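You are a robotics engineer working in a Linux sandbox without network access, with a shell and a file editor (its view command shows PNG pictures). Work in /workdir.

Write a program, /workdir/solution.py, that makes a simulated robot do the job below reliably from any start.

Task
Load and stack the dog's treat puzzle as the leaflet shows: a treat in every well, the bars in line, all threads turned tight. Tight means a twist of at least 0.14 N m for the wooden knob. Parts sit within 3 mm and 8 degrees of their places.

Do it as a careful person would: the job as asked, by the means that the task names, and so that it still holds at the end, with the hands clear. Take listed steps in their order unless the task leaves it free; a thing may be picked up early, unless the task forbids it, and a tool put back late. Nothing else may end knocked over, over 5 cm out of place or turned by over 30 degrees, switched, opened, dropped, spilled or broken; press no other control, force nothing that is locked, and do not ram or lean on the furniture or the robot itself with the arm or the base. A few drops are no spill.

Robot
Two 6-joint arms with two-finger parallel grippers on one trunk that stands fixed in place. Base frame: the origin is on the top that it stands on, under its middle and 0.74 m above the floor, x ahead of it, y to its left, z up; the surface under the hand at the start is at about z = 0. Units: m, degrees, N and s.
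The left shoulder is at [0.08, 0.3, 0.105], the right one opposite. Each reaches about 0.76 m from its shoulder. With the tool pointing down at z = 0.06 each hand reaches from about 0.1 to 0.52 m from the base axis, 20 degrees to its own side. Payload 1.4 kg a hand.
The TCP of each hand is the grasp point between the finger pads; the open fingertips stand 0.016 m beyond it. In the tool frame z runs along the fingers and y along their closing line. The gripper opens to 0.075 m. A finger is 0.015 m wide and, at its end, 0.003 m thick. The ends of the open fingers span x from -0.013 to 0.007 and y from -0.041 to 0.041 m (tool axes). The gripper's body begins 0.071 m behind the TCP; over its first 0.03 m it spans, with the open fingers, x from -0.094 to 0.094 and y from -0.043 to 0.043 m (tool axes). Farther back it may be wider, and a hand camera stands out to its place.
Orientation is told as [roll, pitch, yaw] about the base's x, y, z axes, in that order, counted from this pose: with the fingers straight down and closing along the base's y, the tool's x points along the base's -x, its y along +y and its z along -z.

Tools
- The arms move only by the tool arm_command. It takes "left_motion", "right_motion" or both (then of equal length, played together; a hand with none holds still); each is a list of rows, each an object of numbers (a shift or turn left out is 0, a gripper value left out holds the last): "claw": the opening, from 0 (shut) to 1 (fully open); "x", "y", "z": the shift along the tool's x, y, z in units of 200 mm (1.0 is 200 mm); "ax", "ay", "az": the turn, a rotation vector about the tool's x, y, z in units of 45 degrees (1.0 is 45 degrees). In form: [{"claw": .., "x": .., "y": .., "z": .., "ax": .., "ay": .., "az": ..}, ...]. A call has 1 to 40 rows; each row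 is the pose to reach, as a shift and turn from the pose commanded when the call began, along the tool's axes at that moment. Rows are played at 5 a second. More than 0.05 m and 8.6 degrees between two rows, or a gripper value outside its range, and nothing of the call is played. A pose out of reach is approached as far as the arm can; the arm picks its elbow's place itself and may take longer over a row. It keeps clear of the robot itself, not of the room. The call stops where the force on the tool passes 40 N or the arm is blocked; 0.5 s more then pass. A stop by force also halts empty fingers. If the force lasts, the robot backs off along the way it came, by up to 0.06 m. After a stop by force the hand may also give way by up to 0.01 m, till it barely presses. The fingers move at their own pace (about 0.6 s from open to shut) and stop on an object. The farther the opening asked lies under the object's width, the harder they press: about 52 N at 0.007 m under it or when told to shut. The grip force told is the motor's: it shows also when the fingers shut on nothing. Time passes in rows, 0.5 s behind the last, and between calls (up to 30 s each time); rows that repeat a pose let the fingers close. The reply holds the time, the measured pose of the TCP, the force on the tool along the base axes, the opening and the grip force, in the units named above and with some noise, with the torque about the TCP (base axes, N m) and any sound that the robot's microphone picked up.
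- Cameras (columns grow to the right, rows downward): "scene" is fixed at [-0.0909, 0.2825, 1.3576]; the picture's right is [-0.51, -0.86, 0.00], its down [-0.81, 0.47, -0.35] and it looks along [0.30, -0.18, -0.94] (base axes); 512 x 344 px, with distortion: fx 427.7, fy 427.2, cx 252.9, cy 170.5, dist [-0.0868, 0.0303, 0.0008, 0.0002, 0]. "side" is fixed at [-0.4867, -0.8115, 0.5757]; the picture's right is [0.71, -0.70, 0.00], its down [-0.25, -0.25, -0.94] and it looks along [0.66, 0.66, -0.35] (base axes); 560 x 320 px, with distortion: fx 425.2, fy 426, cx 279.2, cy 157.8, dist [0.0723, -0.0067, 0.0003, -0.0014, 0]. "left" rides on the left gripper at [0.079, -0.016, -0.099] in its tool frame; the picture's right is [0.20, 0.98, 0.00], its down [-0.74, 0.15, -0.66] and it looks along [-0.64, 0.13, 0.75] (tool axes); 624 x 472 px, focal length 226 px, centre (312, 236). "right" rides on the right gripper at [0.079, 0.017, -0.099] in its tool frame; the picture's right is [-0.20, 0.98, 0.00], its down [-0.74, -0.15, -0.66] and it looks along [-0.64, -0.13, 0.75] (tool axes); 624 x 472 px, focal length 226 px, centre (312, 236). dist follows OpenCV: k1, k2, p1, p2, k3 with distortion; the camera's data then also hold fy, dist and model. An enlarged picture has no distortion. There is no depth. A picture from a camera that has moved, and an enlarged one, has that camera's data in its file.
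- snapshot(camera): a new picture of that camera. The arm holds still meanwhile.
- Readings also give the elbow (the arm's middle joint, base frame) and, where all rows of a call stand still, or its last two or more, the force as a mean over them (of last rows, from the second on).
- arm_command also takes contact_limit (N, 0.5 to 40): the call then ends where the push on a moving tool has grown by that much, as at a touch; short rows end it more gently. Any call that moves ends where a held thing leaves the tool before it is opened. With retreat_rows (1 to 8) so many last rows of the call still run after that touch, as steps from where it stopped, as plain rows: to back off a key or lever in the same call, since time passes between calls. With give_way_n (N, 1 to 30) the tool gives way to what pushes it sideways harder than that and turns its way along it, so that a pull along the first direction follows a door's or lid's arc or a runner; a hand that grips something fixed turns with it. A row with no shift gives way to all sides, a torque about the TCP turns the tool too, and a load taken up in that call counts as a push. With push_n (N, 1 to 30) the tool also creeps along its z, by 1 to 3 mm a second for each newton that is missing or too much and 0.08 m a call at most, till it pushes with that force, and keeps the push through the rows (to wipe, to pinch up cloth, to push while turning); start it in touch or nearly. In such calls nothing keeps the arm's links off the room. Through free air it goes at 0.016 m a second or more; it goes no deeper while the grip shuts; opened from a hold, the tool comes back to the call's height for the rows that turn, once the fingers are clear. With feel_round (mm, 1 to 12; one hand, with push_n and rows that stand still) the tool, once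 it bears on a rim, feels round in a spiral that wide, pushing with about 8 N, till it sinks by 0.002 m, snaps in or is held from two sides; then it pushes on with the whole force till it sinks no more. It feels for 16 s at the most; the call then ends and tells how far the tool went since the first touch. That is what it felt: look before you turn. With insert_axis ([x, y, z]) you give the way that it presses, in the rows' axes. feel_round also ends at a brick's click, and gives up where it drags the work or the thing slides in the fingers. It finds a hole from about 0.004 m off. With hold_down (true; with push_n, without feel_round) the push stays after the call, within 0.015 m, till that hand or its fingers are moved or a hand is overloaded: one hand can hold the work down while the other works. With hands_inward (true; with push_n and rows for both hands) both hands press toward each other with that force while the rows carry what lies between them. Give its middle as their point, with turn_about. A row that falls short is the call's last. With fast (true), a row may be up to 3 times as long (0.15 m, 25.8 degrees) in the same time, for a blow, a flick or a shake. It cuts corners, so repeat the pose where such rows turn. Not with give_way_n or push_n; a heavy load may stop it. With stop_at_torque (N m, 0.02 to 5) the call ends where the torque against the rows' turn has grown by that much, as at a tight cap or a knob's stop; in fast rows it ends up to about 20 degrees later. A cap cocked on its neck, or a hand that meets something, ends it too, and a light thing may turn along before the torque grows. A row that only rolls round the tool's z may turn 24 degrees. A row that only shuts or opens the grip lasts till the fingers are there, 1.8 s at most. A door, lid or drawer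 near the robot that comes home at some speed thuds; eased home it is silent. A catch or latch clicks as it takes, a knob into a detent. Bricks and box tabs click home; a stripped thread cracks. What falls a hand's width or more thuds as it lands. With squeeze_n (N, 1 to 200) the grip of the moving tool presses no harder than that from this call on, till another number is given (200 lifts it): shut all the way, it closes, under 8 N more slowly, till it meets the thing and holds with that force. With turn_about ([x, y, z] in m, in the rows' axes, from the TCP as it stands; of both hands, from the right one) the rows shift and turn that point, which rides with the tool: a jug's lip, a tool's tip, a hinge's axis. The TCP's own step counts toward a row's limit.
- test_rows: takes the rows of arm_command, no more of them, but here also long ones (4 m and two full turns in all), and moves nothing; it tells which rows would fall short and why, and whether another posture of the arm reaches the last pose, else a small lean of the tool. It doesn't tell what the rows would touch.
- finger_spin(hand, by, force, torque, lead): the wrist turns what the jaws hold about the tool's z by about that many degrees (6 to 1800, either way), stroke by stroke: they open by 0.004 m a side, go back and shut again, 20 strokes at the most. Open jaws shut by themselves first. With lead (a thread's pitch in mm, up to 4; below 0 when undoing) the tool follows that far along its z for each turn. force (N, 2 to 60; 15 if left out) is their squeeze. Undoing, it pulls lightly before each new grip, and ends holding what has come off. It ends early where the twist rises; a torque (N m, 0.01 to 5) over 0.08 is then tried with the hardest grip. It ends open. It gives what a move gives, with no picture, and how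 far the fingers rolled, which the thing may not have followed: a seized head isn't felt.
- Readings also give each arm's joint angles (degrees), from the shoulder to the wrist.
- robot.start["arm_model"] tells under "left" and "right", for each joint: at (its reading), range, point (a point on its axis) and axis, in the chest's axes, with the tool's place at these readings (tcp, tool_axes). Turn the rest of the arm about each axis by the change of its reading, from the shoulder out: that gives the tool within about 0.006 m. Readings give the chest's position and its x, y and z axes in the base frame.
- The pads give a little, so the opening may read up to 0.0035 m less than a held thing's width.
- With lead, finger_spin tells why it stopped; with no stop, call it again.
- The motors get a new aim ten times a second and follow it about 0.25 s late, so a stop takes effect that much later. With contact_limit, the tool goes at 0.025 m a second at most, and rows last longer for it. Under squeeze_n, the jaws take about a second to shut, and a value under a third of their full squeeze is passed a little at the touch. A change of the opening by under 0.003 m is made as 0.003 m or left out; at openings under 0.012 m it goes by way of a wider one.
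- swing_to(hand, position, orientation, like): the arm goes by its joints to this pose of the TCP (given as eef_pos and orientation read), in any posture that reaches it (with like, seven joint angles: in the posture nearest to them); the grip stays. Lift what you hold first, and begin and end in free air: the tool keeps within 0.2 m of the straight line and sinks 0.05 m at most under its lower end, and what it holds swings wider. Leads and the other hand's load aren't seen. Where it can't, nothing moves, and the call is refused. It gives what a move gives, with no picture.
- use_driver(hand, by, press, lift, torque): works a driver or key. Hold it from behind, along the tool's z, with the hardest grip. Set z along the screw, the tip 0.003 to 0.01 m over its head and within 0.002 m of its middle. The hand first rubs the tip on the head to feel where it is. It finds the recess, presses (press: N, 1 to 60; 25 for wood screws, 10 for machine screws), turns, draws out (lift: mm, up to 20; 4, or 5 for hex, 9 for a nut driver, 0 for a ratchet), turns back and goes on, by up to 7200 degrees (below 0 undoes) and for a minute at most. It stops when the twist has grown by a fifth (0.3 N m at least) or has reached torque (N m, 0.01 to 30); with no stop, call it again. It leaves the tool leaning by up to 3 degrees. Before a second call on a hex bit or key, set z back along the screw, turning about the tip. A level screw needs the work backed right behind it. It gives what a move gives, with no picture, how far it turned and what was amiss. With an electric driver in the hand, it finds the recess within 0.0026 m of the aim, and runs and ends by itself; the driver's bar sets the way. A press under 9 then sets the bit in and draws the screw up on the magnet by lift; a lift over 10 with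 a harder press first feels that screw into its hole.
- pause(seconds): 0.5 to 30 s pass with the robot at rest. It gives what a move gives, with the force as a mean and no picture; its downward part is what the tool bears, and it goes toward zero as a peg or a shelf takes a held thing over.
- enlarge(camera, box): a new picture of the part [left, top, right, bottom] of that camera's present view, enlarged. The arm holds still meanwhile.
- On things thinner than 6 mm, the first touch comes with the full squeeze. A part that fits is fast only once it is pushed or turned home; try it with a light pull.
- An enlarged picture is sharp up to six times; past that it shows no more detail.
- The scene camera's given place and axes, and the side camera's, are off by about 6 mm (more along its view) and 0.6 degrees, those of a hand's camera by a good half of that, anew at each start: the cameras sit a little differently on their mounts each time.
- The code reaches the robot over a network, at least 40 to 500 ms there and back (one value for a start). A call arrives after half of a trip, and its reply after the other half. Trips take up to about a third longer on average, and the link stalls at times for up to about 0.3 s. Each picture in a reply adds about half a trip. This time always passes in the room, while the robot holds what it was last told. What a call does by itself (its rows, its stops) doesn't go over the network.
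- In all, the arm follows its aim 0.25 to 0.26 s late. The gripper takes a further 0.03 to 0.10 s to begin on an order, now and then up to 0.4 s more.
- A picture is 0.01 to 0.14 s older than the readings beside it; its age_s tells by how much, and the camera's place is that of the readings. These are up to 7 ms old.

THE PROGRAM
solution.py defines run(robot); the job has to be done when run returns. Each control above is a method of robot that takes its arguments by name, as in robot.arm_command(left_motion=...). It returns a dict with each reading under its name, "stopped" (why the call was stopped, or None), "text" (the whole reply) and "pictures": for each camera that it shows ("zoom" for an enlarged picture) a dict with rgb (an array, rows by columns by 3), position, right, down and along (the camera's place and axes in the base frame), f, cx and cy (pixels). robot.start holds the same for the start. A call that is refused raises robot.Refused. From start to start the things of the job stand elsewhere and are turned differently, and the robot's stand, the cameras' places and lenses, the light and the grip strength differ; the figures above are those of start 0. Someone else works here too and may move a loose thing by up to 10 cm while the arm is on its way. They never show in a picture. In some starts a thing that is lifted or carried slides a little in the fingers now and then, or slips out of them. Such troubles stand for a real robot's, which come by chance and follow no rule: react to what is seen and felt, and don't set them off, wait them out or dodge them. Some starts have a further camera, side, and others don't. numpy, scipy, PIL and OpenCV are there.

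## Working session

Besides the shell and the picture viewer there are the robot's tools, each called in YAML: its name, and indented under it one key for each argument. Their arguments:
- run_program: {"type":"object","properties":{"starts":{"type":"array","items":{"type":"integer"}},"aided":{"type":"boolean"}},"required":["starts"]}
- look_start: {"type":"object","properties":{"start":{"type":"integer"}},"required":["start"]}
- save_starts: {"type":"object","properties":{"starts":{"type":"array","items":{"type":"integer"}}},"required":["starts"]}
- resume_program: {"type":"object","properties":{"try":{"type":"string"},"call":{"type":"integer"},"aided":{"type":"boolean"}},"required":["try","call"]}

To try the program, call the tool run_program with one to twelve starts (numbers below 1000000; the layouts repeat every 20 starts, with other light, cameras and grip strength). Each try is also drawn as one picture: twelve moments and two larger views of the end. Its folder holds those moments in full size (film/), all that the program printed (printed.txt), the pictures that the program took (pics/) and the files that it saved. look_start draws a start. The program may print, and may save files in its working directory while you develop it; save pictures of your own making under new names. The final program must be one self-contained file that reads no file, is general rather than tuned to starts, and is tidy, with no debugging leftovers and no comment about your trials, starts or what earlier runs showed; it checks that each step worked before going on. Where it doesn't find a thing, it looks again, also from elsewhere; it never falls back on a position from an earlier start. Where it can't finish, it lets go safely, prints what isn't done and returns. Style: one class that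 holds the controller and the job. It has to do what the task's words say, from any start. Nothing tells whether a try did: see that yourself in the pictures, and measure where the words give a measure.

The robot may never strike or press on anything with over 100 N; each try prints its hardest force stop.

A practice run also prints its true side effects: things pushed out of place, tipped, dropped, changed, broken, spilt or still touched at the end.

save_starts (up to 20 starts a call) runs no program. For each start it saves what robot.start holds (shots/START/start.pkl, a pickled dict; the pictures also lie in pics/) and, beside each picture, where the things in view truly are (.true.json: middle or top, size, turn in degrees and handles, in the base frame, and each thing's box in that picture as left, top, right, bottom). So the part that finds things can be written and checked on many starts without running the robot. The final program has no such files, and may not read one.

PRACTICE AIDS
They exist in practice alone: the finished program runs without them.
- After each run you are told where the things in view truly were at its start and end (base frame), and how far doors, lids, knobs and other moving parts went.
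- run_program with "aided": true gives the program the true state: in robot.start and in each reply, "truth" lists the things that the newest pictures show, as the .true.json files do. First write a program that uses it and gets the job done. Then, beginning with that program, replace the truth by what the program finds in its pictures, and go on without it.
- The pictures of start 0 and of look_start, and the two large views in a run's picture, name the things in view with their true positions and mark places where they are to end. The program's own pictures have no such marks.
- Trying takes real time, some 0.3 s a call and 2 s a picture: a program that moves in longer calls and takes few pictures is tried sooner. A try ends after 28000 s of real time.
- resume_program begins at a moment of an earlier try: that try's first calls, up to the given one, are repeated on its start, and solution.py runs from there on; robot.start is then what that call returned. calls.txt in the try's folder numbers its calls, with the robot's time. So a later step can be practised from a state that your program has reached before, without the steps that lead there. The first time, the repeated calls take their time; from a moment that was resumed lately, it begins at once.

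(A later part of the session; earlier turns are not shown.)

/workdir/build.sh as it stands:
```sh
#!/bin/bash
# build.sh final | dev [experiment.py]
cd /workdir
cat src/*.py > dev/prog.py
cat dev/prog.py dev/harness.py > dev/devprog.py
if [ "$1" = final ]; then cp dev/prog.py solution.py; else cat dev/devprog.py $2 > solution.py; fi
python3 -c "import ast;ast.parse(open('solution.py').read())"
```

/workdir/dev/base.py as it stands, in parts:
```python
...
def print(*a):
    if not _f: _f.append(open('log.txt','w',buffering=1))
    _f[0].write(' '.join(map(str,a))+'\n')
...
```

```bash
cd /workdir && cat src/40_survey.py src/50_plan.py
```

```text
    # ---- Finding things ----

    def plan_view(self, view, height, cell):
        """Redraws a picture as a map of one level: the cells' places, their colours and which of them it shows."""
        xs, ys = (np.arange(*span, cell) for span in WORKSPACE)
        grid = np.stack(np.broadcast_arrays(xs, ys[:, None], height), axis=-1)
        seen = self.open_to_view(view, grid.reshape(-1, 3)).reshape(grid.shape[:2])
        part = np.ix_(seen.any(axis=1), seen.any(axis=0))
        pixels = self.pixels(view, apply(inverse(self.camera_pose(view.camera)), grid[part]))
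        return grid[part], self.sample(view.logs, pixels), seen[part]

    @staticmethod
    def template(form, pose, eye, cell, half):
        """A kernel that rewards edges along a shape's outline and counts edges on its top against it."""
        edges = edge_points(form, eye @ pose[:3, :3])
        edges = edges[np.abs(edges[:, 0, 2] - form.rim) < 0.001 + 3 * form.fillet]
        kernel = np.zeros((2 * half + 1, 2 * half + 1, 3), np.float32)
        if form.small:
            edges = edges[sight_gap(form, edges[:, 0], eye @ pose[:3, :3]) > -0.0002]
            steps = np.arange(-half, half + 1) * cell
            cells = np.stack(np.broadcast_arrays(steps, steps[:, None], form.rim), axis=-1)
            top = shape_distance(form, (cells + (form.height - form.rim) * eye / eye[2]) @ pose[:3, :3]) < 1e-5
            kernel[top, 2] = -0.3 / top.sum()
        points, tangents, _ = np.moveaxis(edges @ pose[:3, :3].T, 1, 0)
        points -= np.outer(points[:, 2] - form.rim, eye / eye[2])
        tangents = unit(tangents - np.outer(tangents[:, 2], eye / eye[2]))
        columns, rows = np.rint(points[:, :2].T / cell).astype(int) + half
        ways = -(tangents[:, 0] + 1j * tangents[:, 1]) ** 2 / len(points)
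        np.add.at(kernel[..., :2], (rows, columns), np.c_[ways.real, ways.imag])
        return kernel

    def appearance(self, view, form, pose):
        """The colour of a shape's top at a pose, and how evenly it differs from what surrounds it."""
        relative = inverse(self.camera_pose(view.camera)) @ pose
        eye = inverse(relative)[:3, 3]
        edges = edge_points(form, eye)
        around = edges[:, 0] + (0.002 if form.small else 0.005) * edges[:, 2]
        rings = (1, 0.75, 0.5) if form is SHAPES["treat tray"] else (1,)
        top = np.vstack([share * footprint(form) for share in rings]) + [0, 0, form.height]
        top, around = (self.sample(view.logs, self.pixels(view, apply(relative, points))[None])[0]
                       for points in (top, around[sight_gap(form, around, eye) > 0.001]))
        usual = np.median(top, axis=0)
        colour = min(COLOURS, key=lambda colour: np.linalg.norm(np.diff(usual) + COLOURS[colour]))
        likeness = [np.exp(-np.sum((logs - usual) ** 2, axis=1) / spread ** 2).mean()
                    for logs, spread in ((top, 0.3), (around, 0.2))]
        return colour, likeness[0] - likeness[1]

    def sightings(self, view, kind):
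        """The places where a picture seems to show a kind of thing."""
        form = SHAPES[kind]
        cell, step = (0.0008, 10) if form.small else (0.002, 2)
        grid, logs, seen = self.plan_view(view, form.rim, cell)
        slopes = (cv2.Sobel(logs, cv2.CV_32F, 1, 0) + 1j * cv2.Sobel(logs, cv2.CV_32F, 0, 1)) / 8
        ways, energy = np.sum(slopes ** 2, axis=2), np.sum(np.abs(slopes) ** 2, axis=2)
        field = np.dstack([ways.real, ways.imag, energy]) * (seen / (energy + 0.045 ** 2))[..., None]
        half = int(np.hypot(*form.solids[0][2:4]) / cell) + 24
        field = np.pad(field.astype(np.float32), ((half, half), (half, half), (0, 0)))
        eye = self.camera_pose(view.camera)[:3, 3] - grid[seen].mean(axis=0)
        turns = turn("z", np.radians(np.arange(0, 360 / len(form.symmetries), step)))
        scores = [cv2.matchTemplate(field, self.template(form, pose, eye, cell, half), cv2.TM_CCORR) for pose in turns]
        scores, best_turns = np.max(scores, axis=0) * seen, np.argmax(scores, axis=0)
        found = []
        for _ in range(10):
            best = np.unravel_index(scores.argmax(), scores.shape)
            pose = frame(grid[best] * [1, 1, 0]) @ turns[best_turns[best]]
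            colour, contrast = self.appearance(view, form, pose)
            found.append(SimpleNamespace(
                view=view, kind=kind, colour=colour, score=scores[best] + 0.4 * contrast, place=grid[best],
                pose=inverse(self.camera_pose(view.camera)) @ pose @ up(form.rim)))
            scores[np.linalg.norm(grid - grid[best], axis=-1) < 0.02] = -1
        return sorted(found, key=lambda sighting: -sighting.score)

    def sighting_on_edge(self, view, name):
        """A bar that slid off the puzzle may stand on a long side, underside to the puzzle; its colour tells where."""
        kind, colour = "toppled " + SORTS[name][0], SORTS[name][1]
        grid, logs, seen = self.plan_view(view, SHAPES[kind].rim, 0.002)
        tints = -np.diff(logs)
        nearest = np.argmin([np.linalg.norm(tints - tint, axis=2) for tint in COLOURS.values()], axis=0)
        blobs = label(seen & (nearest == list(COLOURS).index(colour)) & (grid[..., 0] < self.leaflet_foot))[0]
        blob = blobs == np.bincount(blobs.ravel(), blobs.ravel() > 0).argmax()
        vividness = np.linalg.norm(tints[blob] - COLOURS["beige"], axis=1)
        points = grid[blob][vividness > 0.65 * np.percentile(vividness, 80)]
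        middle, along = points.mean(axis=0), np.linalg.eigh(np.cov(points.T))[1][:, -1]
        poses = frame(middle) @ turn("z", np.arctan2(along[1], along[0]) + np.array([0, np.pi]))
        pose = poses[np.argmax((inverse(poses) @ self.pose("base"))[:, 1, 3])]
        return SimpleNamespace(view=view, kind=kind, colour=colour, score=0.7, place=middle,
                               pose=inverse(self.camera_pose(view.camera)) @ pose)

    def ground(self, points, ignored):
        """The height of the highest large thing, or of the table, under points."""
        heights = np.arange(0.001, KNOB_SEAT.height + 1e-4, 0.001)
        names = [name for name in self.present([ignored]) if name in LARGE]
        probes = points[..., None, :] * [1, 1, 0] + np.outer(heights - 0.001, [0, 0, 1])
        return np.max((self.distance_to(names, probes) < -1e-4) * heights, axis=-1)

    def resting(self, name, pose):
        """Sets a level pose down on what lies under it, or beside an edge that it barely overlaps."""
        points = footprint(self.form(name))
        shifts = frame([(x, y, 0) for x in (0, -0.003, 0.003) for y in (0, -0.003, 0.003)])
        ground = min(self.ground(apply(shifts @ pose, points), name), key=np.sum)
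        along, across, height = linprog([0, 0, 1], -points - [0, 0, 1], -ground, bounds=(-1, 1)).x
        return frame([*pose[:2, 3], height], [0, 0, heading(pose)]) @ frame(rotvec=np.arctan([across, -along, 0]))

    def enter(self, name, sighting):
        """Believes a thing to be where it was sighted, unless that is ruled out."""
        self.kinds[name] = sighting.kind
        form, view = self.form(name), sighting.view
        camera = view.pose if view.camera in HANDS else self.camera_pose(view.camera)
        seen = camera @ sighting.pose
        ray = camera[:3, 3] - seen[:3, 3]
        level = frame((seen[:3, 3] + ray * (form.rim - seen[2, 3]) / ray[2]) * [1, 1, 0], [0, 0, heading(seen)])
        if name in self.things:
            level = min(level @ form.symmetries, key=lambda pose: abs(heading(inverse(self.pose(name)) @ pose)))
        pose = level
        for _ in range(0 if name in FURNISHINGS else 3):
            pose = self.resting(name, frame(ray * pose[2, 3] / ray[2]) @ level)
        taken = [self.pose(other) for other in self.present(FURNISHINGS) if self.form(other).small == form.small]
        if name == "knob" and "base" in self.things:
            taken += [self.seat_pose(seat) for seat in SEATS[:2]]
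        if (pose[0, 3] > self.leaflet_foot or any(np.linalg.norm((other - pose)[:3, 3]) < 0.015 for other in taken)
                or name in FURNISHINGS and self.ground(pose[None, :3, 3], name) > 0):
            return False
        # A bar that went astray may lie askew on the edge of something.
        tilt = 8 if self.stray_bar(name) else 0.1 + min(np.degrees(lean(pose)), 8)
        self.believe(name, pose, [100, 100, 0.2 + tilt / 2], [tilt, tilt, 8 if form.small else 2])
        # The place is known only relative to the camera, whose own error it shares.
        slopes = self.project_edges(view, name, np.array([[[0, 0, form.rim], [1, 0, 0]]]), self.state)[2][0]
        self.observe(slopes, np.zeros(2), 0.002 * view.focal / np.linalg.norm(ray))
        return True

    def find_lean(self, view, name):
        """Rolls a stray bar to the lean that fits a picture best; one that then shows no wells is upside down."""
        if not (self.stray_bar(name) and self.upright(name)):
            return
        thing, form = self.things[name], self.form(name)
        top = thing.anchor @ up(form.height)
        ray = (self.camera_pose(view.camera) - top)[:3, 3]
        fits = []
        for roll in np.radians(np.arange(-48, 49, 16)):
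            rise = form.solids[0][3] * abs(np.sin(roll)) + form.height * (np.cos(roll) - 1)
            thing.anchor = frame(ray * rise / ray[2]) @ top @ turn("x", roll) @ up(-form.height)
            fits.append((self.fit(view, name)[0] - 0.1 * abs(roll), thing.anchor))
        share, thing.anchor = max(fits, key=lambda fit: fit[0])
        if share < 0.65 and self.kinds[name] == "bar":
            self.kinds[name] = "flipped bar"
            if self.fit(view, name)[0] < max(share + 0.2, 0.7):
                self.kinds[name] = "bar"

    def postures(self, name):
        """The kinds to look for: a small thing that went missing may have toppled."""
        kind = SORTS[name][0]
        return [kind, "toppled " + kind] if name in self.things and name not in LARGE else [kind]

    def search(self, view, names):
        """Enters the missing things that a picture shows clearly; returns the doubtful sightings."""
        wanted = {name: self.postures(name) for name in names if name in self.missing}
        found = [sighting for kind in set().union(*wanted.values()) for sighting in self.sightings(view, kind)
                 if sighting.score >= 0.45]
        doubtful = []
        for name, kinds in wanted.items():
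            for sighting in found:
                if name not in self.missing or sighting.kind not in kinds or sighting.colour != SORTS[name][1]:
                    continue
                if len(kinds) > 1 or sighting.score < (0.85 if name in LARGE else 0.75):
                    doubtful.append((name, sighting))
                elif self.enter(name, sighting):
                    self.missing.remove(name)
                    closer = self.view_of(view.camera, [name]) if name in LARGE else view
                    self.find_lean(closer, name)
                    self.measure(closer, name)
        return doubtful

    def likelihood(self, name, sighting):
        """Rates a sighting by its looks and by how near it is to where the thing was last seen."""
        return sighting.score - np.linalg.norm((sighting.place - self.last_seen.get(name, sighting.place))[:2])

    def check_sightings(self, doubtful):
        """Takes a close look at the likeliest of the doubtful sightings; at each place the best fitting one counts."""
        in_vain = 0
        for name, sighting in sorted(doubtful, key=lambda entry: -self.likelihood(*entry)):
            if in_vain < 5 and name in self.missing and self.enter(name, sighting):
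                view = self.view_from_above(self.nearer_hand(self.pose(name)), [name], 0.025)
                rivals = [rival for other, rival in doubtful
                          if other == name and np.linalg.norm((rival.pose - sighting.pose)[:3, 3]) < 0.015]
                self.enter(name, max(rivals, key=lambda rival: self.enter(name, rival) and self.fit(view, name)[0]))
                self.find_lean(view, name)
                if any(self.measure(view, mark, least_share=0.58) for mark in self.landmarks(name)):
                    self.missing.remove(name)
                else:
                    in_vain += 1

    def patches(self):
        """The middles of the patches of the table, nearest first to where the missing things should be."""
        rest = [np.array([x, y, 0]) for x in (0.22, 0.42) for y in (-0.4, -0.2, 0, 0.2, 0.4)]
        while rest and self.missing:
            places = [place for name, place in self.last_seen.items() if name in self.missing]
            places += [self.pose(name)[:3, 3] for name in self.present() if name == "treat tray"]
            if places:
                rest.sort(key=lambda middle: np.linalg.norm(middle - places[0]))
            yield rest.pop(0)

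    def find_leaflet(self, view):
        """The leaflet's foot is where a wide stretch of pale paper begins."""
        grid, logs, seen = self.plan_view(view, 0, 0.004)
        behind = grid[..., 0] > max((self.pose(name)[0, 3] for name in self.present()), default=np.inf)
        paper = seen & behind & (np.linalg.norm(np.diff(logs) + COLOURS["grey"], axis=2) < 0.2)
        wide = np.sum(paper & (self.distance_to(self.present(), grid) > 0.01), axis=0) * 0.004 > 0.2
        self.leaflet_foot = grid[0, wide, 0].min(initial=np.inf)

    def survey(self):
        """Checks that the large things stand where they did, and finds whatever is missing."""
        for hand in HANDS:
            self.park(hand)
        for name in LARGE:
            if name not in self.missing and not self.things[name].parent:
                self.doubt(name, [2, 2, 0], [0, 0, 1])
                if not self.look("scene", self.landmarks(name)):
                    for other in self.present(self.seated.values()):
                        if other == name or self.distance_to([name], self.pose(other)[None, :3, 3]) < 0.003:
                            self.miss(other)
        overview = self.view("scene", [(x, y, 0) for x in WORKSPACE[0] for y in WORKSPACE[1] * 0.92], 0)
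        doubtful = self.search(overview, LARGE)
        self.find_leaflet(overview)
        doubtful += [(name, self.sighting_on_edge(overview, name)) for name in sorted(self.missing)
                     if self.stray_bar(name) and "base" in self.things]
        for middle in self.patches():
            corners = [middle + (x, y, 0) for x in (-0.1, 0.1) for y in (-0.1, 0.1)]
            doubtful += self.search(self.view("scene", corners, 0.02), SORTS)
        if not self.calibrated and "base" not in self.missing:
            self.calibrate()
            self.find_leaflet(overview)
        self.check_sightings(doubtful)
        for middle in self.patches():
            hand = self.nearer_hand(frame(middle))
            self.hover(hand, middle, FAR_VIEW)
            self.check_sightings(self.search(self.view(hand, [middle], 0.13), SORTS))

    # ---- Planning ----

    def seat_pose(self, seat):
        return self.pose(seat.support) @ frame([seat.along, 0, seat.height])

    def misfit(self, name, goal):
        """How far a thing is from a pose: sideways, in height, and in degrees of turn."""
        offset = inverse(goal) @ self.pose(name)
        turned = np.abs(heading(offset @ self.form(name).symmetries)).min()
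        return np.linalg.norm(offset[:2, 3]), offset[2, 3], np.degrees(turned)

    def in_seat(self, name, seat):
        sideways, height, _ = self.misfit(name, self.seat_pose(seat))
        level = self.upright(name) and lean(self.pose(name)) < 0.15
        return level and sideways < 0.007 and height < (0.011 if name == "knob" else 0.003)

    @staticmethod
    def drop_of(seat):
        """From how high above its seat a part is lowered."""
        return WELL_DEPTH + 0.01 if seat.along else POST_TOP + 0.006 - seat.height

    def nearer_hand(self, pose):
        return min(HANDS, key=lambda hand: self.stretch(hand, pose))

    def reach(self, hand, poses, rise):
        """Rates tool poses and the way down to them: below 0 they can't be taken, at 1 they leave room to spare."""
        room = np.min([self.joint_room(hand, self.joints_for(hand, up(h) @ poses)) for h in (0, rise)], axis=0)
        return np.minimum(np.minimum((room - 1.5) / 5, (0.58 - self.stretch(hand, poses)) / 0.15), 1)

    def space(self, poses, opening, way_out, name):
        """Rates in the same way the room that the open hand has beside the thing that it goes for."""
        way = frame(np.linspace(0, way_out, 5)) @ poses[..., None, :, :]
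        return np.minimum((self.clearance(way, self.hand_points(opening), [name]).min(axis=-1) - 0.0005) / 0.003, 1)

    def holds(self, name, pose, drop=None):
        """Rates every way to take a thing at a pose or, given a drop, to set it down there."""
        rise, holds = drop or HOVER[SORTS[name][0]], []
        for grip in GRIPS[self.kinds[name]][:1 if drop else None]:
            grasps = (self.form(name).symmetries @ turn("z", np.radians(grip.turn)) @ frame([grip.shift, 0, grip.tip])
                      @ turn("y", -np.radians(grip.tilts))[:, None] @ DOWN @ frame(-FINGERTIP))
            # Nothing else may get between the fingers.
            between = FINGERTIP - [0, 0, 0.002] + np.outer(np.linspace(-1, 1, 25), [0, grip.width / 2 + 0.0005, 0])
            plays = [(0.0025, 0.0025)] if drop else grip.plays
            grasps = np.array([grasps @ frame([0, (one - other) / 2, 0]) for one, other in plays])
            spaces = []
            for play, tools in zip(plays, pose @ grasps):
                gap = between * [1, 1 + sum(play) / grip.width, 1]
                blocked = 0 if drop else self.clearance(tools, gap, [name]) < -0.001
                outside = self.space(tools, grip.width + sum(play), rise * pose[:3, 2], name) - blocked
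                inside = 1 if drop else np.interp(min(play), (0.0005, 0.004, 0.0075), (0, 0.9, 1))
                spaces.append(np.minimum(outside, inside))
            for hand in HANDS:
                eases = np.minimum(spaces, self.reach(hand, pose @ grasps[0], rise)) + 0.05 * (np.array(spaces) - 1)
                eases -= 0.02 * np.abs(self.joints_for(hand, pose @ grasps[0])[..., 5]) + 5 * abs(grip.shift)
                for i, tilt in enumerate(grip.tilts):
                    play, side = np.unravel_index(eases[:, i].argmax(), eases[:, i].shape)
                    key = (name, hand, grip, tilt)
                    holds.append(Hold(eases[play, i, side] - 0.02 * i - 0.2 * self.attempts[key],
                                      key, hand, grasps[play, i, side], grip.width + sum(plays[play])))
        return holds

    def choose_hold(self, name, seat):
        """The best way to get a part to its seat: a rating, the hold to take it with, and perhaps one to change to."""
        takings = self.holds(name, self.pose(name))
        if not self.upright(name):
            return max(((hold.ease, hold, None) for hold in takings), key=lambda plan: plan[0])
        settings = self.holds(name, self.seat_pose(seat), self.drop_of(seat))
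        second = max(settings, key=lambda hold: hold.ease)
        plans = []
        for hold, setting in zip(takings, settings):
            plans.append((min(hold.ease, setting.ease) + 0.05 * (hold.ease + setting.ease), hold, None))
        for hold in takings:
            plans.append((min(hold.ease, second.ease, 0.45) - 0.25 + 0.05 * (hold.ease + second.ease), hold, second))
        return max(plans, key=lambda plan: plan[0])

    def free_spot(self, name, holds):
        """A pose on the table or in a tray, clear of everything, that suits each of the holds."""
        form, cell = self.form(name), 0.005
        xs, ys = (np.arange(*span, cell) for span in WORKSPACE)
        grid = np.stack(np.broadcast_arrays(xs[:, None], ys, 0.009), axis=-1)
        free = self.distance_to(self.present([name]), grid) > 0.003
        room = cell * distance_transform_edt(np.pad(free & (grid[..., 0] < self.leaflet_foot), 1))[1:-1, 1:-1]
        places = grid[::4, ::4][(room[::4, ::4] > 0.04) & (np.abs(grid[::4, ::4, 1]) < 0.35)]
        places[:, 2] = self.ground(places, name)
        turns = turn("z", np.radians(np.arange(0, 360 / len(form.symmetries), 20)))
        poses = (frame(places)[:, None] @ turns).reshape(-1, 4, 4)
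        cells = np.rint((apply(poses, footprint(form))[..., :2] - WORKSPACE[:, 0]) / cell).astype(int)
        room = room[tuple(np.clip(cells, 0, np.array(room.shape) - 1).T)].min(axis=0)
        ratings = np.minimum((room - 0.015) / 0.025, 1)
        for hold in holds:
            tools = poses[:, None] @ form.symmetries @ hold.grasp
            eases = np.minimum(self.reach(hold.hand, tools, 0.04), ratings[:, None])
            likely = eases >= 0.6 * eases.max()
            eases[likely] = np.minimum(eases[likely], self.clearance(
                up(0.01) @ tools[likely], self.hand_points(hold.opening)[::3], [name]) / 0.012)
            ratings = eases.max(axis=1)
        return poses[np.argmax(ratings - 0.5 * np.linalg.norm(poses[:, :3, 3] - self.pose(name)[:3, 3], axis=1))]

    def beside(self, hand, pose):
        """Joint angles a little to the side of a pose, from where the camera sees past the held part."""
        step = -np.sign(self.mounts[hand][1, 3]) * (self.opening(hand) + 0.003) * pose[:3, 1]
        steps = turn("z", np.radians([0, 45, -45]))[:, :3, :3] @ step
        # The camera sits off centre, so a step the other way has to be longer.
        poses = frame(np.vstack([steps, -1.7 * steps])) @ pose
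        joints = self.joints_for(hand, poses)
        clear = self.clearance(poses, self.hand_points(self.opening(hand)), [self.held_by(hand)])
        return joints[np.argmax(np.minimum(np.minimum(self.joint_room(hand, joints) / 2, clear / 0.005), 1))]

    def vantage(self, hand, point, distances):
        """Joint angles from which the hand's camera looks down on a point as steeply as there is room for."""
        offset = point - self.arms[hand].foot
        leans = np.radians(np.arange(0, 45, 5))[:, None, None]
        rays = np.sin(leans + 0.45) * [-1, 0, 0] + np.cos(leans + 0.45) * [0, 0, 1]
        poses = (frame(point, [0, 0, np.arctan2(offset[1], offset[0])])
                 @ frame(rays * np.array(distances)[:, None], leans * [0, -1, 0])
                 @ DOWN @ frame(-self.mounts[hand][:3, 3])).reshape(-1, 4, 4)
        joints = self.joints_for(hand, poses)
        clear = self.clearance(self.tool_at(hand, joints), self.hand_points(FULL_OPENING))
        best = np.argmax(np.minimum(np.minimum(self.joint_room(hand, joints) / 4, clear / 0.02), 1))
        return joints[best] if clear[best] > 0.003 else self.arms[hand].joints
```

```bash
cd /workdir && cat src/60_actions.py
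```

```text
    # ---- Handling things ----

    def use(self, hand):
        """Gets the other arm out of the way."""
        self.park(HANDS[hand == "left"])

    def hover(self, hand, point, distances):
        self.use(hand)
        self.travel(hand, self.vantage(hand, point, distances), FULL_OPENING, roughly=True)

    def view_from_above(self, hand, names, margin):
        self.hover(hand, self.pose(names[0])[:3, 3], FAR_VIEW if names[0] in LARGE else NEAR_VIEW)
        return self.view_of(hand, names, margin)

    def look_from_above(self, hand, names, margin=0.012):
        """Takes the hand's camera over the first of the things; returns those that it recognises."""
        view = self.view_from_above(hand, names, margin)
        return [name for name in names if self.measure(view, name)]

    def lose(self, name):
        self.miss(name)
        raise RuntimeError(f"the {name} isn't where it should be")

    def move(self, hand, pose, speed=0.06):
        if not self.straight(hand, pose, speed):
            raise self.halted(hand)

    def gripping(self, hand):
        """Whether the fingers are closed on the thing that they should hold."""
        return self.opening(hand) > self.arms[hand].taking.least_opening

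    def check_grip(self, hand):
        if not self.gripping(hand):
            raise RuntimeError(f"the {self.held_by(hand)} isn't in the fingers")

    def over(self, name, hold, height):
        """The tool's pose for a hold, drawn back along the thing's own axis, since the thing may lean."""
        return self.pose(name) @ up(height) @ hold.grasp

    def approach(self, name, hold):
        """Brings the open hand over a thing and measures it there; tells whether the hold still suits."""
        hand, height = hold.hand, HOVER[SORTS[name][0]]
        way_out = height * self.pose(name)[:3, 2]
        space = self.space(self.over(name, hold, 0), hold.opening, way_out, name)
        self.use(hand)
        self.travel(hand, self.joints_for(hand, self.over(name, hold, height)), hold.opening)
        self.doubt(name, [2, 2, 0], [0, 0, 3])
        beside = apply(up(0.03) @ self.pose(name), footprint(self.form(name)))
        trays = [tray for tray in self.present() if "tray" in tray and self.distance_to([tray], beside).min() < 0.027]
        if name not in self.look(hand, [name], 0.02, also=trays):
            if name in BARS:
                self.doubt(name, [3, 3, 8], [10, 6, 3])
            if not self.look_from_above(hand, [name], 0.02):
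                self.lose(name)
        offset = inverse(self.pose(hand)) @ self.over(name, hold, height)
        return (np.linalg.norm(offset[:3, 3]) < 0.01 and abs(heading(offset)) < 0.2
                and self.space(self.over(name, hold, 0), hold.opening, way_out, name) > space - 0.2)

    def take(self, name, hold):
        """Lowers the open hand around a thing and grips it."""
        hand = hold.hand
        target, above = self.over(name, hold, np.array([0, HOVER[SORTS[name][0]] - 0.01]))
        if np.linalg.norm((self.pose(hand) - above)[:3, 3]) > 0.025 or self.opening(hand) > hold.opening + 0.004:
            self.travel(hand, self.joints_for(hand, up(0.01) @ above), hold.opening)
        self.move(hand, above)
        self.settle(hand, above, 0.0015)
        self.move(hand, target, 0.035)
        self.settle(hand, target, 0.0012)
        if np.linalg.norm((self.pose(hand) - target)[:3, 3]) > 0.004:
            raise RuntimeError(f"the fingers don't get down around the {name}")
        self.close_on(name, hold)

    def close_on(self, name, hold):
        """Shuts the fingers, which centre the thing between them, and notes where it came from."""
        hand = hold.hand
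        closing, offset = self.pose(hand)[:3, 1], (self.pose(hand) - self.pose(name))[:3, 3]
        facing = heading(hold.grasp @ DOWN) if self.kinds[name] == "knob" else 0
        source = self.pose(name) @ turn("z", facing)
        self.arms[hand].taking = SimpleNamespace(name=name, source=source, tool=self.pose(hand), opening=hold.opening,
                                                 least_opening=0.55 * GRIPS[self.kinds[name]][0].width)
        self.believe(name, frame(closing * (offset @ closing)) @ source, [1, 0.4, 0.7], [2, 2, 1.5], hand)
        self.set_grip(hand, 0, squeeze_n=SQUEEZE[SORTS[name][0]])
        self.check_grip(hand)

    def pick(self, name, seat):
        """Takes a part up for its seat; returns the hold and the one to change to, if any."""
        if self.choose_hold(name, seat)[0] < -0.5:
            self.look_from_above(self.nearer_hand(self.pose(name)), [name], 0.02)
        for _ in range(3):
            rating, hold, second = self.choose_hold(name, seat)
            if rating < -1.5:
                self.miss(name)
                raise RuntimeError(f"no hold suits the {name}")
            self.attempts[hold.key] += 0.5
            if self.approach(name, hold):
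                break
        self.attempts[hold.key] += 0.5
        self.take(name, hold)
        self.move(hold.hand, up(0.025) @ self.pose(hold.hand))
        self.check_grip(hold.hand)
        return hold, second

    def carrying(self, hand, goal):
        """The tool's pose that puts the held thing at a goal."""
        return goal @ inverse(self.pose(self.held_by(hand))) @ self.pose(hand)

    def easiest_side(self, hand, goal, drop):
        """The symmetry by which the held thing is best turned at a goal."""
        name = self.held_by(hand)
        sides = self.form(name).symmetries
        tools = self.carrying(hand, goal @ sides)
        spaces = self.space(tools, self.opening(hand), drop * goal[:3, 2], name)
        eases = np.minimum(self.reach(hand, tools, drop), spaces + 0.3)
        return sides[np.argmax(eases - 0.02 * np.abs(self.joints_for(hand, tools)[:, 5]))]

    def sink(self, hand, goal, tries=1):
        """Lowers the held thing to a goal, aiming a little differently each time it catches; tells if it got there."""
        height = 0
        for count in range(tries):
            aim = self.carrying(hand, goal @ turn("z", 2.4 * count) @ frame([0.0005 * np.sqrt(count), 0, 0])
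                                @ turn("z", -2.4 * count))
            if count:
                self.move(hand, up(height + 0.004) @ aim)
                self.settle(hand, up(height + 0.004) @ aim, 0.0008)
            self.straight(hand, up(-0.0025) @ aim, 0.02, touching=True)
            self.check_grip(hand)
            height = self.misfit(self.held_by(hand), goal)[1]
            if height < 0.003:
                return True
        return False

    def release(self, hand, goal, support, rise):
        """Lets go of a thing that has come down at a goal, and draws the hand up."""
        name = self.held_by(hand)
        offset = inverse(goal) @ self.pose(name)
        self.set_grip(hand, max(self.opening(hand) + (0.006 if "treat" in name else 0.016), 0.023))
        resting = goal @ frame(offset[:3, 3] * [1, 1, 0], [0, 0, heading(offset)])
        self.believe(name, resting, [1, 1, 0.3], [0.3, 0.3, 3], support)
        self.arms[hand].load[:] = 0
        self.move(hand, up(rise) @ self.pose(hand))

    def put_down(self, hand, goal):
        """Sets the held thing down in the open."""
        if self.misfit(self.held_by(hand), goal)[0] > 0.008:
            self.travel(hand, self.joints_for(hand, self.carrying(hand, up(0.025) @ goal)))
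            self.settle(hand, self.carrying(hand, up(0.023) @ goal), 0.0015)
        self.sink(hand, goal)
        self.release(hand, goal, None, 0.03)

    def shed(self, hand):
        """A treat may cling to a finger by its lobes: feels for it, and presses it off where it came from."""
        taking = self.arms[hand].taking
        self.set_grip(hand, 0, squeeze_n=SQUEEZE["treat"] / 2)
        if self.gripping(hand):
            self.use(hand)
            self.travel(hand, self.joints_for(hand, up(0.03) @ taking.tool))
            self.move(hand, up(0.002) @ taking.tool)
            self.set_grip(hand, taking.opening)
            self.straight(hand, up(-0.008) @ taking.tool, 0.02, touching=True)
            self.move(hand, up(0.03) @ taking.tool)

    def sight_in(self, hand):
        """Measures how the part sits in the fingers and where the puzzle stands under it."""
        name = self.held_by(hand)
        self.check_grip(hand)
        self.doubt(name, [1, 0.1, 1], [0.5, 2, 0.5])
        if not self.look(hand, [name]):
            self.doubt(name, [5, 0.3, 3], [1, 10, 1])
            if not self.look(hand, [name], 0.02):
                raise RuntimeError(f"the {name} has shifted in the fingers")
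        self.doubt("base", [0.5, 0.5, 0], [0, 0, 0.3])
        if not self.look(hand, self.landmarks("base")):
            raise RuntimeError("the puzzle isn't where it was")

    def touch_down(self, hand, goal, drop):
        """Stands the held knob on the cover beside the post, which tells exactly how deep it sits in the fingers."""
        spots = frame(np.outer([0.035, -0.035], self.pose("base")[:3, 0])) @ goal
        spot = max(spots, key=lambda spot: self.reach(hand, self.carrying(hand, spot), drop))
        self.move(hand, self.carrying(hand, up(drop) @ spot))
        self.sink(hand, up(-0.004) @ spot)
        states = self.nudged(self.state)
        heights = (inverse(self.pose("base", states)) @ self.pose("knob", states))[:, 2, 3]
        self.observe((heights[None, :-1] - heights[-1]) / NUDGE, [KNOB_SEAT.height - heights[-1]], 0.0002)
        self.move(hand, self.carrying(hand, up(drop) @ spot))

    def insert(self, hand, goal, seat):
        """Lowers the held part past a well's rim, or past the post's tip and shoulder; tells if it went in."""
        if seat.along:
            if not self.sink(hand, up(0.0065) @ goal):
                return False
            for _ in range(3):
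                self.settle(hand, self.carrying(hand, up(0.003) @ goal), 0.0008)
                self.sink(hand, goal)
                if self.misfit(self.held_by(hand), goal)[0] < 0.0011:
                    break
            return True
        if seat.part == "knob":
            return self.sink(hand, up(THREAD_LENGTH) @ goal, 6)
        past_tip, past_shoulder = up(POST_TOP - seat.height - np.array([0.005, 0.018])) @ goal
        return self.sink(hand, past_tip, 2) and self.sink(hand, past_shoulder, 4) and self.sink(hand, goal)

    def place(self, hand, seat):
        """Carries the held part over its seat, measures both there, and lowers it."""
        name, drop = self.held_by(hand), self.drop_of(seat)
        side = self.easiest_side(hand, self.seat_pose(seat), drop)

        def goal(height):
            return up(height) @ self.seat_pose(seat) @ side

        for _ in range(3):
            self.travel(hand, self.beside(hand, self.carrying(hand, goal(drop + 0.004))))
            self.sight_in(hand)
            if name == "knob":
                self.touch_down(hand, goal(0), drop)
            self.move(hand, self.carrying(hand, goal(drop)))
            self.settle(hand, self.carrying(hand, goal(drop - 0.001)))
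            if self.insert(hand, goal(0), seat):
                self.attempts.clear()
                self.release(hand, goal(THREAD_LENGTH if name == "knob" else 0), seat.support, drop)
                return
            self.move(hand, self.carrying(hand, goal(drop + 0.004)), 0.03)
        raise RuntimeError(f"the {name} doesn't go down into its place")

    def set_aside(self, name, holds):
        """Sets a thing down from the first of the holds, where they all suit."""
        spot = self.free_spot(name, holds)
        self.put_down(holds[0].hand, spot @ self.easiest_side(holds[0].hand, spot, 0.03))

    def set_upright(self, name, seat):
        """Takes a toppled part up and sets it down tipped so far that it falls onto its underside."""
        hold = self.pick(name, seat)[0]
        degrees, aside, height = RIGHTING[SORTS[name][0]]
        tipping = turn("x", np.radians(-degrees if hold.grasp[1, 2] < -0.1 else degrees))
        landing = self.pose(name) @ up(self.form(name).rim) @ tipping @ frame([0, aside, -height])
        self.kinds[name] = SORTS[name][0]
        self.believe(name, landing, [1, 1, 1], [1, 1, 1], hold.hand)
        self.set_aside(name, [hold._replace(grasp=inverse(self.pose(name)) @ self.pose(hold.hand))])
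        self.doubt(name, [4, 4, 0], [0, 0, 10])

    def turn_over(self, name, seat):
        """Passes an upside-down bar to the other hand, which takes it from the side of its wells and sets it down."""
        giver = self.pick(name, seat)[0].hand
        taker = HANDS[giver == "left"]
        meeting = frame(HANDOVER) @ turn("x", -np.pi / 2 if giver == "left" else np.pi / 2)
        meeting = meeting @ self.easiest_side(giver, meeting, 0)
        self.travel(giver, self.joints_for(giver, self.carrying(giver, meeting)))
        self.kinds[name] = "bar"
        self.believe(name, self.pose(name) @ up(self.form(name).height) @ turn("x", np.pi), [3, 3, 3], [2, 4, 2], giver)
        holds = [hold for hold in self.holds(name, self.pose(name), HOVER["bar"]) if hold.hand == taker]
        hold = max(holds, key=lambda hold: hold.ease)
        self.travel(taker, self.joints_for(taker, self.over(name, hold, 0.06)), FULL_OPENING)
        if not self.look(taker, [name], 0.02):
            raise RuntimeError(f"the {taker} hand doesn't see the {name} that is held out to it")
        self.move(taker, self.over(name, hold, 0), 0.035)
        self.close_on(name, hold)
        self.arms[taker].taking = self.arms[giver].taking
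        self.set_grip(giver, FULL_OPENING)
        self.move(giver, self.pose(giver) @ up(-0.06))
        self.park(giver)
        self.set_aside(name, [hold])

    def bring(self, name, seat):
        """Takes a part to its seat, setting it down on the way if the hold has to change; returns the last hand."""
        if self.kinds[name] == "flipped bar":
            self.turn_over(name, seat)
        elif not self.upright(name):
            self.set_upright(name, seat)
        hold, second = self.pick(name, seat)
        for _ in range(2):
            if second:
                self.set_aside(name, [hold, second])
                hold, second = self.pick(name, seat)
        self.place(hold.hand, seat)
        return hold.hand

    def straighten(self, name, seat):
        """Turns a bar on the post into line; returns the hand."""
        hold = max(self.holds(name, self.pose(name), HOVER["bar"]), key=lambda hold: hold.ease)._replace(opening=0.072)
        self.approach(name, hold)
        self.take(name, hold)
        goals = self.seat_pose(seat) @ self.form(name).symmetries
        goal = goals[np.abs(heading(inverse(goals) @ self.pose(name))).argmin()]
        self.sink(hold.hand, goal)
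        self.release(hold.hand, goal, seat.support, 0.03)
        return hold.hand

    def inspect(self, hand, name, seat):
        """Looks at a part in its seat; returns the share of the allowed misfit that it takes up."""
        names = [name, seat.support]
        if name not in self.look_from_above(hand, names):
            self.doubt(name, [2.5, 2.5, 2], [10, 10, 15])
            if name not in self.look(hand, names):
                self.lose(name)
        if not self.in_seat(name, seat):
            raise RuntimeError(f"the {name} isn't in its place")
        sideways, _, turned = self.misfit(name, self.seat_pose(seat))
        return 0 if name == "knob" else max(sideways / ALLOWED_SHIFT, turned / ALLOWED_TURN)

    def knob_hold(self):
        """The hand and the most nearly upright tool pose with which the wrist can spin the knob."""
        centre, options = self.seat_pose(KNOB_SEAT)[:3, 3] + [0, 0, 0.026], []
        for hand in HANDS:
            offset = centre - self.arms[hand].foot
            tilts = np.arange(-20, 21.0)
            poses = frame(centre, [0, 0, np.arctan2(offset[1], offset[0])]) @ turn("y", -np.radians(tilts)) @ DOWN
            joints = self.joints_for(hand, poses[:, None] @ turn("z", np.linspace(-1, 1, 9) * HALF_STROKE))
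            ratings = np.minimum(self.joint_room(hand, joints).min(axis=1) - 1.5, 0) * 5 - np.abs(tilts)
            options.append((ratings.max() - self.stretch(hand, poses[0]), hand, poses[ratings.argmax()]))
        return max(options, key=lambda option: option[0])[1:]

    def roll(self, hand, pose, first, last, **options):
        """Rolls the tool about its own axis; a rising angle turns the knob clockwise."""
        waypoints = self.joints_for(hand, pose @ turn("z", np.linspace(first, last, 20)))
        return self.follow(hand, self.eased(hand, waypoints, 0.1), **options)

    def twist(self, hand):
        """The torque against the tool's roll."""
        return -np.dot(self.reply[hand + "_torque"], self.forward(hand, self.arms[hand].joints)[:3, 2])

    def tighten(self, hand, pose):
        """Turns the knob in small steps with a firm grip; returns the twist that it took, less the wrist's friction."""
        self.roll(hand, pose, -0.6, -0.5)
        idle, twist = max(self.twist(hand), 0), 0
        self.set_grip(hand, 0, squeeze_n=SQUEEZE["knob"])
        for angle in -0.5 + np.radians(np.arange(3, 55, 3)):
            self.follow(hand, self.joints_for(hand, pose @ turn("z", [angle] * 3)), touching=True)
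            twist = max(twist, self.twist(hand) - idle)
            if twist > FINAL_TWIST:
                break
        self.set_grip(hand, 0.05)
        return twist

    def screw_down(self):
        """Spins the knob down stroke by stroke and turns it tight; returns the hand and the twist reached."""
        hand, pose = self.knob_hold()

        def roll_to(angle):
            if not self.roll(hand, pose, heading(inverse(pose) @ self.pose(hand)), angle):
                raise RuntimeError(f"the {hand} hand was stopped at the knob")

        self.doubt("base", [1, 1, 0], [0, 0, 1])
        if "knob" not in self.look_from_above(hand, ["knob", "base"]):
            raise RuntimeError("the puzzle isn't where it was")
        hand, pose = self.knob_hold()
        arm = self.arms[hand]
        above = np.clip(self.joints_for(hand, up(0.04) @ pose), arm.limits[0] + 0.03, arm.limits[1] - 0.03)
        self.use(hand)
        self.travel(hand, above, 0.055)
        self.follow(hand, self.eased(hand, np.array([above, self.joints_for(hand, pose)]), 0.04))
        self.settle(hand, pose)
        twist = 0
        for _ in range(20):
            roll_to(-HALF_STROKE)
            self.set_grip(hand, 0, squeeze_n=12)
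            if self.opening(hand) < 0.028:
                break
            free = self.roll(hand, up(-0.003) @ pose, -HALF_STROKE, HALF_STROKE, touching=True, stop_at_torque=0.15)
            self.set_grip(hand, 0.05)
            if not free:
                roll_to(-0.6)
                twist = self.tighten(hand, pose)
                if twist > LEAST_TWIST:
                    break
        self.set_grip(hand, 0.055)
        roll_to(0)
        self.follow(hand, self.eased(hand, np.array([arm.joints, above]), 0.04))
        return hand, twist

    def finish(self):
        """Screws the knob on, and checks that it went down and that the cover stayed in line."""
        hand, twist = self.screw_down()
        self.believe("knob", up(THREAD_LENGTH / 2) @ self.seat_pose(KNOB_SEAT), [0.3, 0.3, 4], [0.5, 0.5, 1], "base")
        self.doubt("red bar", [0.5, 0.5, 0], [0, 0, 5])
        if "knob" not in self.look_from_above(hand, ["knob", "base", "red bar"]):
            del self.seated[KNOB_SEAT]
            self.lose("knob")
        if twist < LEAST_TWIST or self.misfit("knob", self.seat_pose(KNOB_SEAT))[1] > THREAD_LENGTH / 2:
            raise RuntimeError("the knob doesn't screw down")
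        if self.misfit("red bar", self.seat_pose(COVER_SEAT))[2] > 0.8 * ALLOWED_TURN:
            del self.seated[COVER_SEAT]
            raise RuntimeError("the red bar has turned out of line")
        self.tight = True
```

```bash
cd /workdir && cat src/70_job.py src/99_run.py
```

```text
    # ---- The job ----

    def calibrate(self):
        """Finds where each hand and its camera truly are, from the fingers and from things seen in the survey."""
        if "base" in self.missing:
            raise RuntimeError("the base can't be found")
        for hand in HANDS:
            names = [name for name in self.present() if name in (*BARS, "treat tray")
                     and self.nearer_hand(self.pose(name)) == hand]
            found = self.look_from_above(hand, ["base"], 0.05)
            self.measure(self.view(hand, apply(self.pose(hand), self.visible_edges(None, hand)[:, 0]), 0.01), hand)
            if not found or names and not self.look_from_above(hand, names, 0.03):
                self.forget_all()
                raise RuntimeError(f"the {hand} hand's camera doesn't see what the scene camera saw")
        self.calibrated = True

    def true_up(self, hand, name, seat):
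        """Checks a part in its seat, and sets it again while it is off."""
        for tolerated in (0.6, 0.75):
            if self.inspect(hand, name, seat) < tolerated:
                return
            hand = self.straighten(name, seat) if name in BARS else self.bring(name, seat)
        if self.inspect(hand, name, seat) > 0.9:
            raise RuntimeError(f"the {name} doesn't sit right")

    def fill(self, seat):
        """Gets a fitting part into a seat; one that already lies at the seat comes first."""
        names = [name for name in self.present(self.seated.values()) if name.startswith(seat.part)]
        if not names or "base" in self.missing:
            raise RuntimeError(f"the {'base' if names else seat.part} can't be found")
        names = [name for name in names if self.misfit(name, self.seat_pose(seat))[0] < 0.04] or names
        name = max(names, key=lambda name: self.choose_hold(name, seat)[0])
        if self.in_seat(name, seat):
            self.believe(name, self.pose(name), [1, 1, 0.3], [0.3, 0.3, 3], seat.support)
            hand = self.nearer_hand(self.pose(name))
        else:
            hand = self.bring(name, seat)
        self.true_up(hand, name, seat)
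        self.seated[seat] = name

    def keep_in_line(self):
        """Straightens the topmost bar if it has been seen to turn."""
        for seat, name in self.seated.items():
            if name in self.top_bar() and self.misfit(name, self.seat_pose(seat))[2] > 0.6 * ALLOWED_TURN:
                self.true_up(self.nearer_hand(self.pose(name)), name, seat)

    def let_go(self):
        """Puts back what a hand still holds, and notes what has slipped out."""
        for hand, arm in self.arms.items():
            name = self.held_by(hand)
            if name and self.gripping(hand):
                self.put_down(hand, arm.taking.source)
            elif name:
                self.believe(name, self.pose(name), [1, 1, 1], [1, 1, 1])
                self.miss(name)
                self.set_grip(hand, self.opening(hand) + 0.01)
                for struck in self.top_bar():
                    self.doubt(struck, [0.3, 0.3, 0], [0, 0, 10])
            elif arm.taking and arm.taking.name in self.missing and "treat" in arm.taking.name:
                self.shed(hand)
            if self.clearance(self.pose(hand), self.hand_points(self.opening(hand))) < 0.012:
                self.straight(hand, up(0.03) @ self.pose(hand))

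    def work(self):
        self.let_go()
        self.survey()
        if not self.calibrated:
            self.calibrate()
        for seat in SEATS:
            if seat not in self.seated:
                self.keep_in_line()
                self.fill(seat)
        self.finish()

    def run(self):
        """Works until the job is done or one step has failed too often; either way the hands end empty and clear."""
        troubles, setbacks = (RuntimeError, ValueError, self.robot.Refused), Counter()
        while not self.tight and setbacks[len(self.seated)] < MOST_SETBACKS:
            try:
                self.work()
            except troubles as trouble:
                print(f"Setback: {trouble}")
                setbacks[len(self.seated)] += 1
        with suppress(*troubles):
            self.let_go()
        for hand in HANDS:
            with suppress(*troubles):
                self.park(hand)
        undone = [f"placing a {seat.part}" for seat in SEATS if seat not in self.seated] + ["tightening the knob"]
        print("The puzzle is loaded, in line and tight." if self.tight else f"Not done: {', '.join(undone)}.")


def run(robot):
    TreatPuzzleJob(robot).run()
```

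resume_program:
  try: "058_start316"
  call: 174
  aided: true

```text
start 316: the program ran to its end; ended at 545 s after 47 calls; force stops 0; side effects: none; picture: runs/064_start316/film.png
truly, at the start (base frame, m): treat puzzle base middle [0.27, 0.055, 0.049], turned 21.0 degrees; beige dog treat middle [0.291, -0.211, 0.011], turned 164.0 degrees; beige dog treat middle [0.276, -0.299, 0.011], turned -93.0 degrees; blue treat bar middle [0.28, 0.33, 0.015], turned -90.0 degrees; brown dog treat middle [0.193, -0.158, 0.011], turned 87.0 degrees; brown dog treat middle [0.271, -0.107, 0.007], turned 122.0 degrees; yellow treat bar middle [0.365, 0.33, 0.015], turned -90.0 degrees; green dog treat middle [0.248, -0.179, 0.011], turned -95.0 degrees; green dog treat middle [0.335, -0.347, 0.007], turned -68.0 degrees; red cover bar middle [0.195, 0.33, 0.011], turned -90.0 degrees; wooden knob middle [0.352, -0.225, 0.02], turned 90.0 degrees; puzzle parts tray middle [0.28, 0.33, 0.007], turned -90.0 degrees; dog treat tray middle [0.27, -0.225, 0.007], turned -90.0 degrees; leaflet middle [0.533, 0.043, 0.133], turned -90.0 degrees
truly, at the end (base frame, m): treat puzzle base middle [0.27, 0.055, 0.049], turned 21.0 degrees; beige dog treat middle [0.334, 0.079, 0.018], turned -160.0 degrees; beige dog treat middle [0.207, 0.032, 0.018], turned -159.0 degrees; blue treat bar middle [0.27, 0.055, 0.039], turned -159.0 degrees; brown dog treat middle [0.333, 0.079, 0.04], turned 21.0 degrees; brown dog treat middle [0.206, 0.032, 0.04], turned 21.0 degrees; yellow treat bar middle [0.27, 0.055, 0.061], turned 21.0 degrees; green dog treat middle [0.248, -0.179, 0.011], turned -95.0 degrees; green dog treat middle [0.335, -0.347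, 0.007], turned -68.0 degrees; red cover bar middle [0.195, 0.33, 0.011], turned -90.0 degrees; wooden knob middle [0.352, -0.225, 0.02], turned 90.0 degrees; puzzle parts tray middle [0.28, 0.33, 0.007], turned -90.0 degrees; dog treat tray middle [0.27, -0.225, 0.007], turned -90.0 degrees
TEST of one seat only: 058_start316 yellow bar
The puzzle is loaded, in line and tight.
```

resume_program:
  try: "058_start300"
  call: 284
  aided: true

```text
start 300: the program ran to its end; ended at 760 s after 53 calls; force stops 0; side effects: none; picture: runs/065_start300/film.png
truly, at the start (base frame, m): treat puzzle base middle [0.418, 0.101, 0.049], turned 71.0 degrees; beige dog treat middle [0.438, -0.123, 0.011], turned 59.0 degrees; beige dog treat middle [0.284, -0.226, 0.011], turned 173.0 degrees; blue treat bar middle [0.38, 0.38, 0.015], turned -90.0 degrees; brown dog treat middle [0.342, -0.178, 0.011], turned -154.0 degrees; brown dog treat middle [0.303, -0.294, 0.007], turned 94.0 degrees; yellow treat bar middle [0.465, 0.38, 0.015], turned -90.0 degrees; green dog treat middle [0.348, -0.129, 0.011], turned -95.0 degrees; green dog treat middle [0.37, -0.26, 0.011], turned 173.0 degrees; red cover bar middle [0.295, 0.38, 0.011], turned -90.0 degrees; wooden knob middle [0.452, -0.175, 0.02], turned 90.0 degrees; puzzle parts tray middle [0.38, 0.38, 0.007], turned -90.0 degrees; dog treat tray middle [0.37, -0.175, 0.007], turned -90.0 degrees; leaflet middle [0.642, 0.096, 0.133], turned -90.0 degrees; lemon bar middle [0.595, -0.375, -0.179], turned -92.0 degrees; cooling tray middle [0.595, -0.33, -0.188], turned -90.0 degrees
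truly, at the end (base frame, m): treat puzzle base middle [0.418, 0.101, 0.049], turned 71.0 degrees; beige dog treat middle [0.441, 0.164, 0.018], turned 71.0 degrees; beige dog treat middle [0.396, 0.038, 0.018], turned 71.0 degrees; blue treat bar middle [0.418, 0.1, 0.039], turned 71.0 degrees; brown dog treat middle [0.396, 0.037, 0.04], turned -109.0 degrees; brown dog treat middle [0.442, 0.165, 0.04], turned -108.0 degrees; yellow treat bar middle [0.418, 0.101, 0.061], turned -109.0 degrees; green dog treat middle [0.348, -0.128, 0.011], turned -94.0 degrees; green dog treat middle [0.37, -0.26, 0.011], turned 173.0 degrees; red cover bar middle [0.295, 0.38, 0.011], turned -90.0 degrees; wooden knob middle [0.452, -0.175, 0.02], turned 90.0 degrees; puzzle parts tray middle [0.38, 0.38, 0.007], turned -90.0 degrees
TEST of one seat only: 058_start300 yellow bar
The puzzle is loaded, in line and tight.
```

resume_program:
  try: "058_start304"
  call: 203
  aided: true

```text
start 304: the program ran to its end; ended at 526 s after 51 calls; force stops 0; side effects: none; picture: runs/066_start304/film.png
truly, at the start (base frame, m): treat puzzle base middle [0.335, 0.091, 0.049], turned 174.0 degrees; beige dog treat middle [0.307, -0.148, 0.011], turned -143.0 degrees; beige dog treat middle [0.226, -0.2, 0.011], turned -63.0 degrees; blue treat bar middle [0.33, 0.33, 0.015], turned -90.0 degrees; brown dog treat middle [0.349, -0.289, 0.011], turned 53.0 degrees; brown dog treat middle [0.334, -0.214, 0.011], turned 34.0 degrees; yellow treat bar middle [0.415, 0.33, 0.015], turned -90.0 degrees; green dog treat middle [0.279, -0.116, 0.011], turned -173.0 degrees; green dog treat middle [0.232, -0.344, 0.007], turned -8.0 degrees; red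 cover bar middle [0.245, 0.33, 0.011], turned -90.0 degrees; wooden knob middle [0.4, -0.222, 0.02], turned 78.0 degrees; puzzle parts tray middle [0.33, 0.33, 0.007], turned -90.0 degrees; dog treat tray middle [0.32, -0.205, 0.007], turned -102.0 degrees; leaflet middle [0.587, 0.039, 0.133], turned -92.0 degrees
truly, at the end (base frame, m): treat puzzle base middle [0.335, 0.091, 0.049], turned 174.0 degrees; beige dog treat middle [0.268, 0.098, 0.018], turned 174.0 degrees; beige dog treat middle [0.402, 0.084, 0.018], turned -6.0 degrees; blue treat bar middle [0.335, 0.09, 0.039], turned 175.0 degrees; brown dog treat middle [0.268, 0.096, 0.04], turned -4.0 degrees; brown dog treat middle [0.402, 0.084, 0.04], turned -5.0 degrees; yellow treat bar middle [0.334, 0.09, 0.061], turned -6.0 degrees; green dog treat middle [0.279, -0.116, 0.011], turned -173.0 degrees; green dog treat middle [0.232, -0.344, 0.007], turned -8.0 degrees; red cover bar middle [0.245, 0.33, 0.011], turned -90.0 degrees; wooden knob middle [0.4, -0.222, 0.02], turned 78.0 degrees; puzzle parts tray middle [0.33, 0.33, 0.007], turned -90.0 degrees; dog treat tray middle [0.32, -0.205, 0.007], turned -102.0 degrees
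TEST of one seat only: 058_start304 yellow bar
The puzzle is loaded, in line and tight.
```

```bash
cd /workdir && ./build.sh final && cp solution.py dev/final_067.py && cp -r src dev/src_067 && awk 'length>120{print FILENAME": "FNR}' solution.py; grep -n -i -E "truth|pickle|LOG\(|open\(|import os|traceback|TODO|debug" solution.py; grep -c "^class " solution.py; python3 - <<'E'
import ast,re,collections
s=open('solution.py').read(); t=ast.parse(s)
names=[n.name for n in ast.walk(t) if isinstance(n,ast.FunctionDef)]+[x.id for n in t.body if isinstance(n,ast.Assign) for y in n.targets for x in ast.walk(y) if isinstance(x,ast.Name)]
names+=[a.asname or a.name for n in t.body if isinstance(n,(ast.Import,ast.ImportFrom)) for a in n.names]
print([n for n in set(names) if len(re.findall(r'\b'+n+r'\b',s))<2])
E
python3 -m pyflakes solution.py 2>&1 | head; wc -l solution.py
```

```text
663:        return SimpleNamespace(camera=camera, pose=self.camera_pose(camera), rgb=rgb, logs=np.log(rgb + 5),
721:        logs = np.log(np.maximum(rgb, 0) + 15)
1
['__init__']
python3.13: No module named pyflakes
1644 solution.py
```

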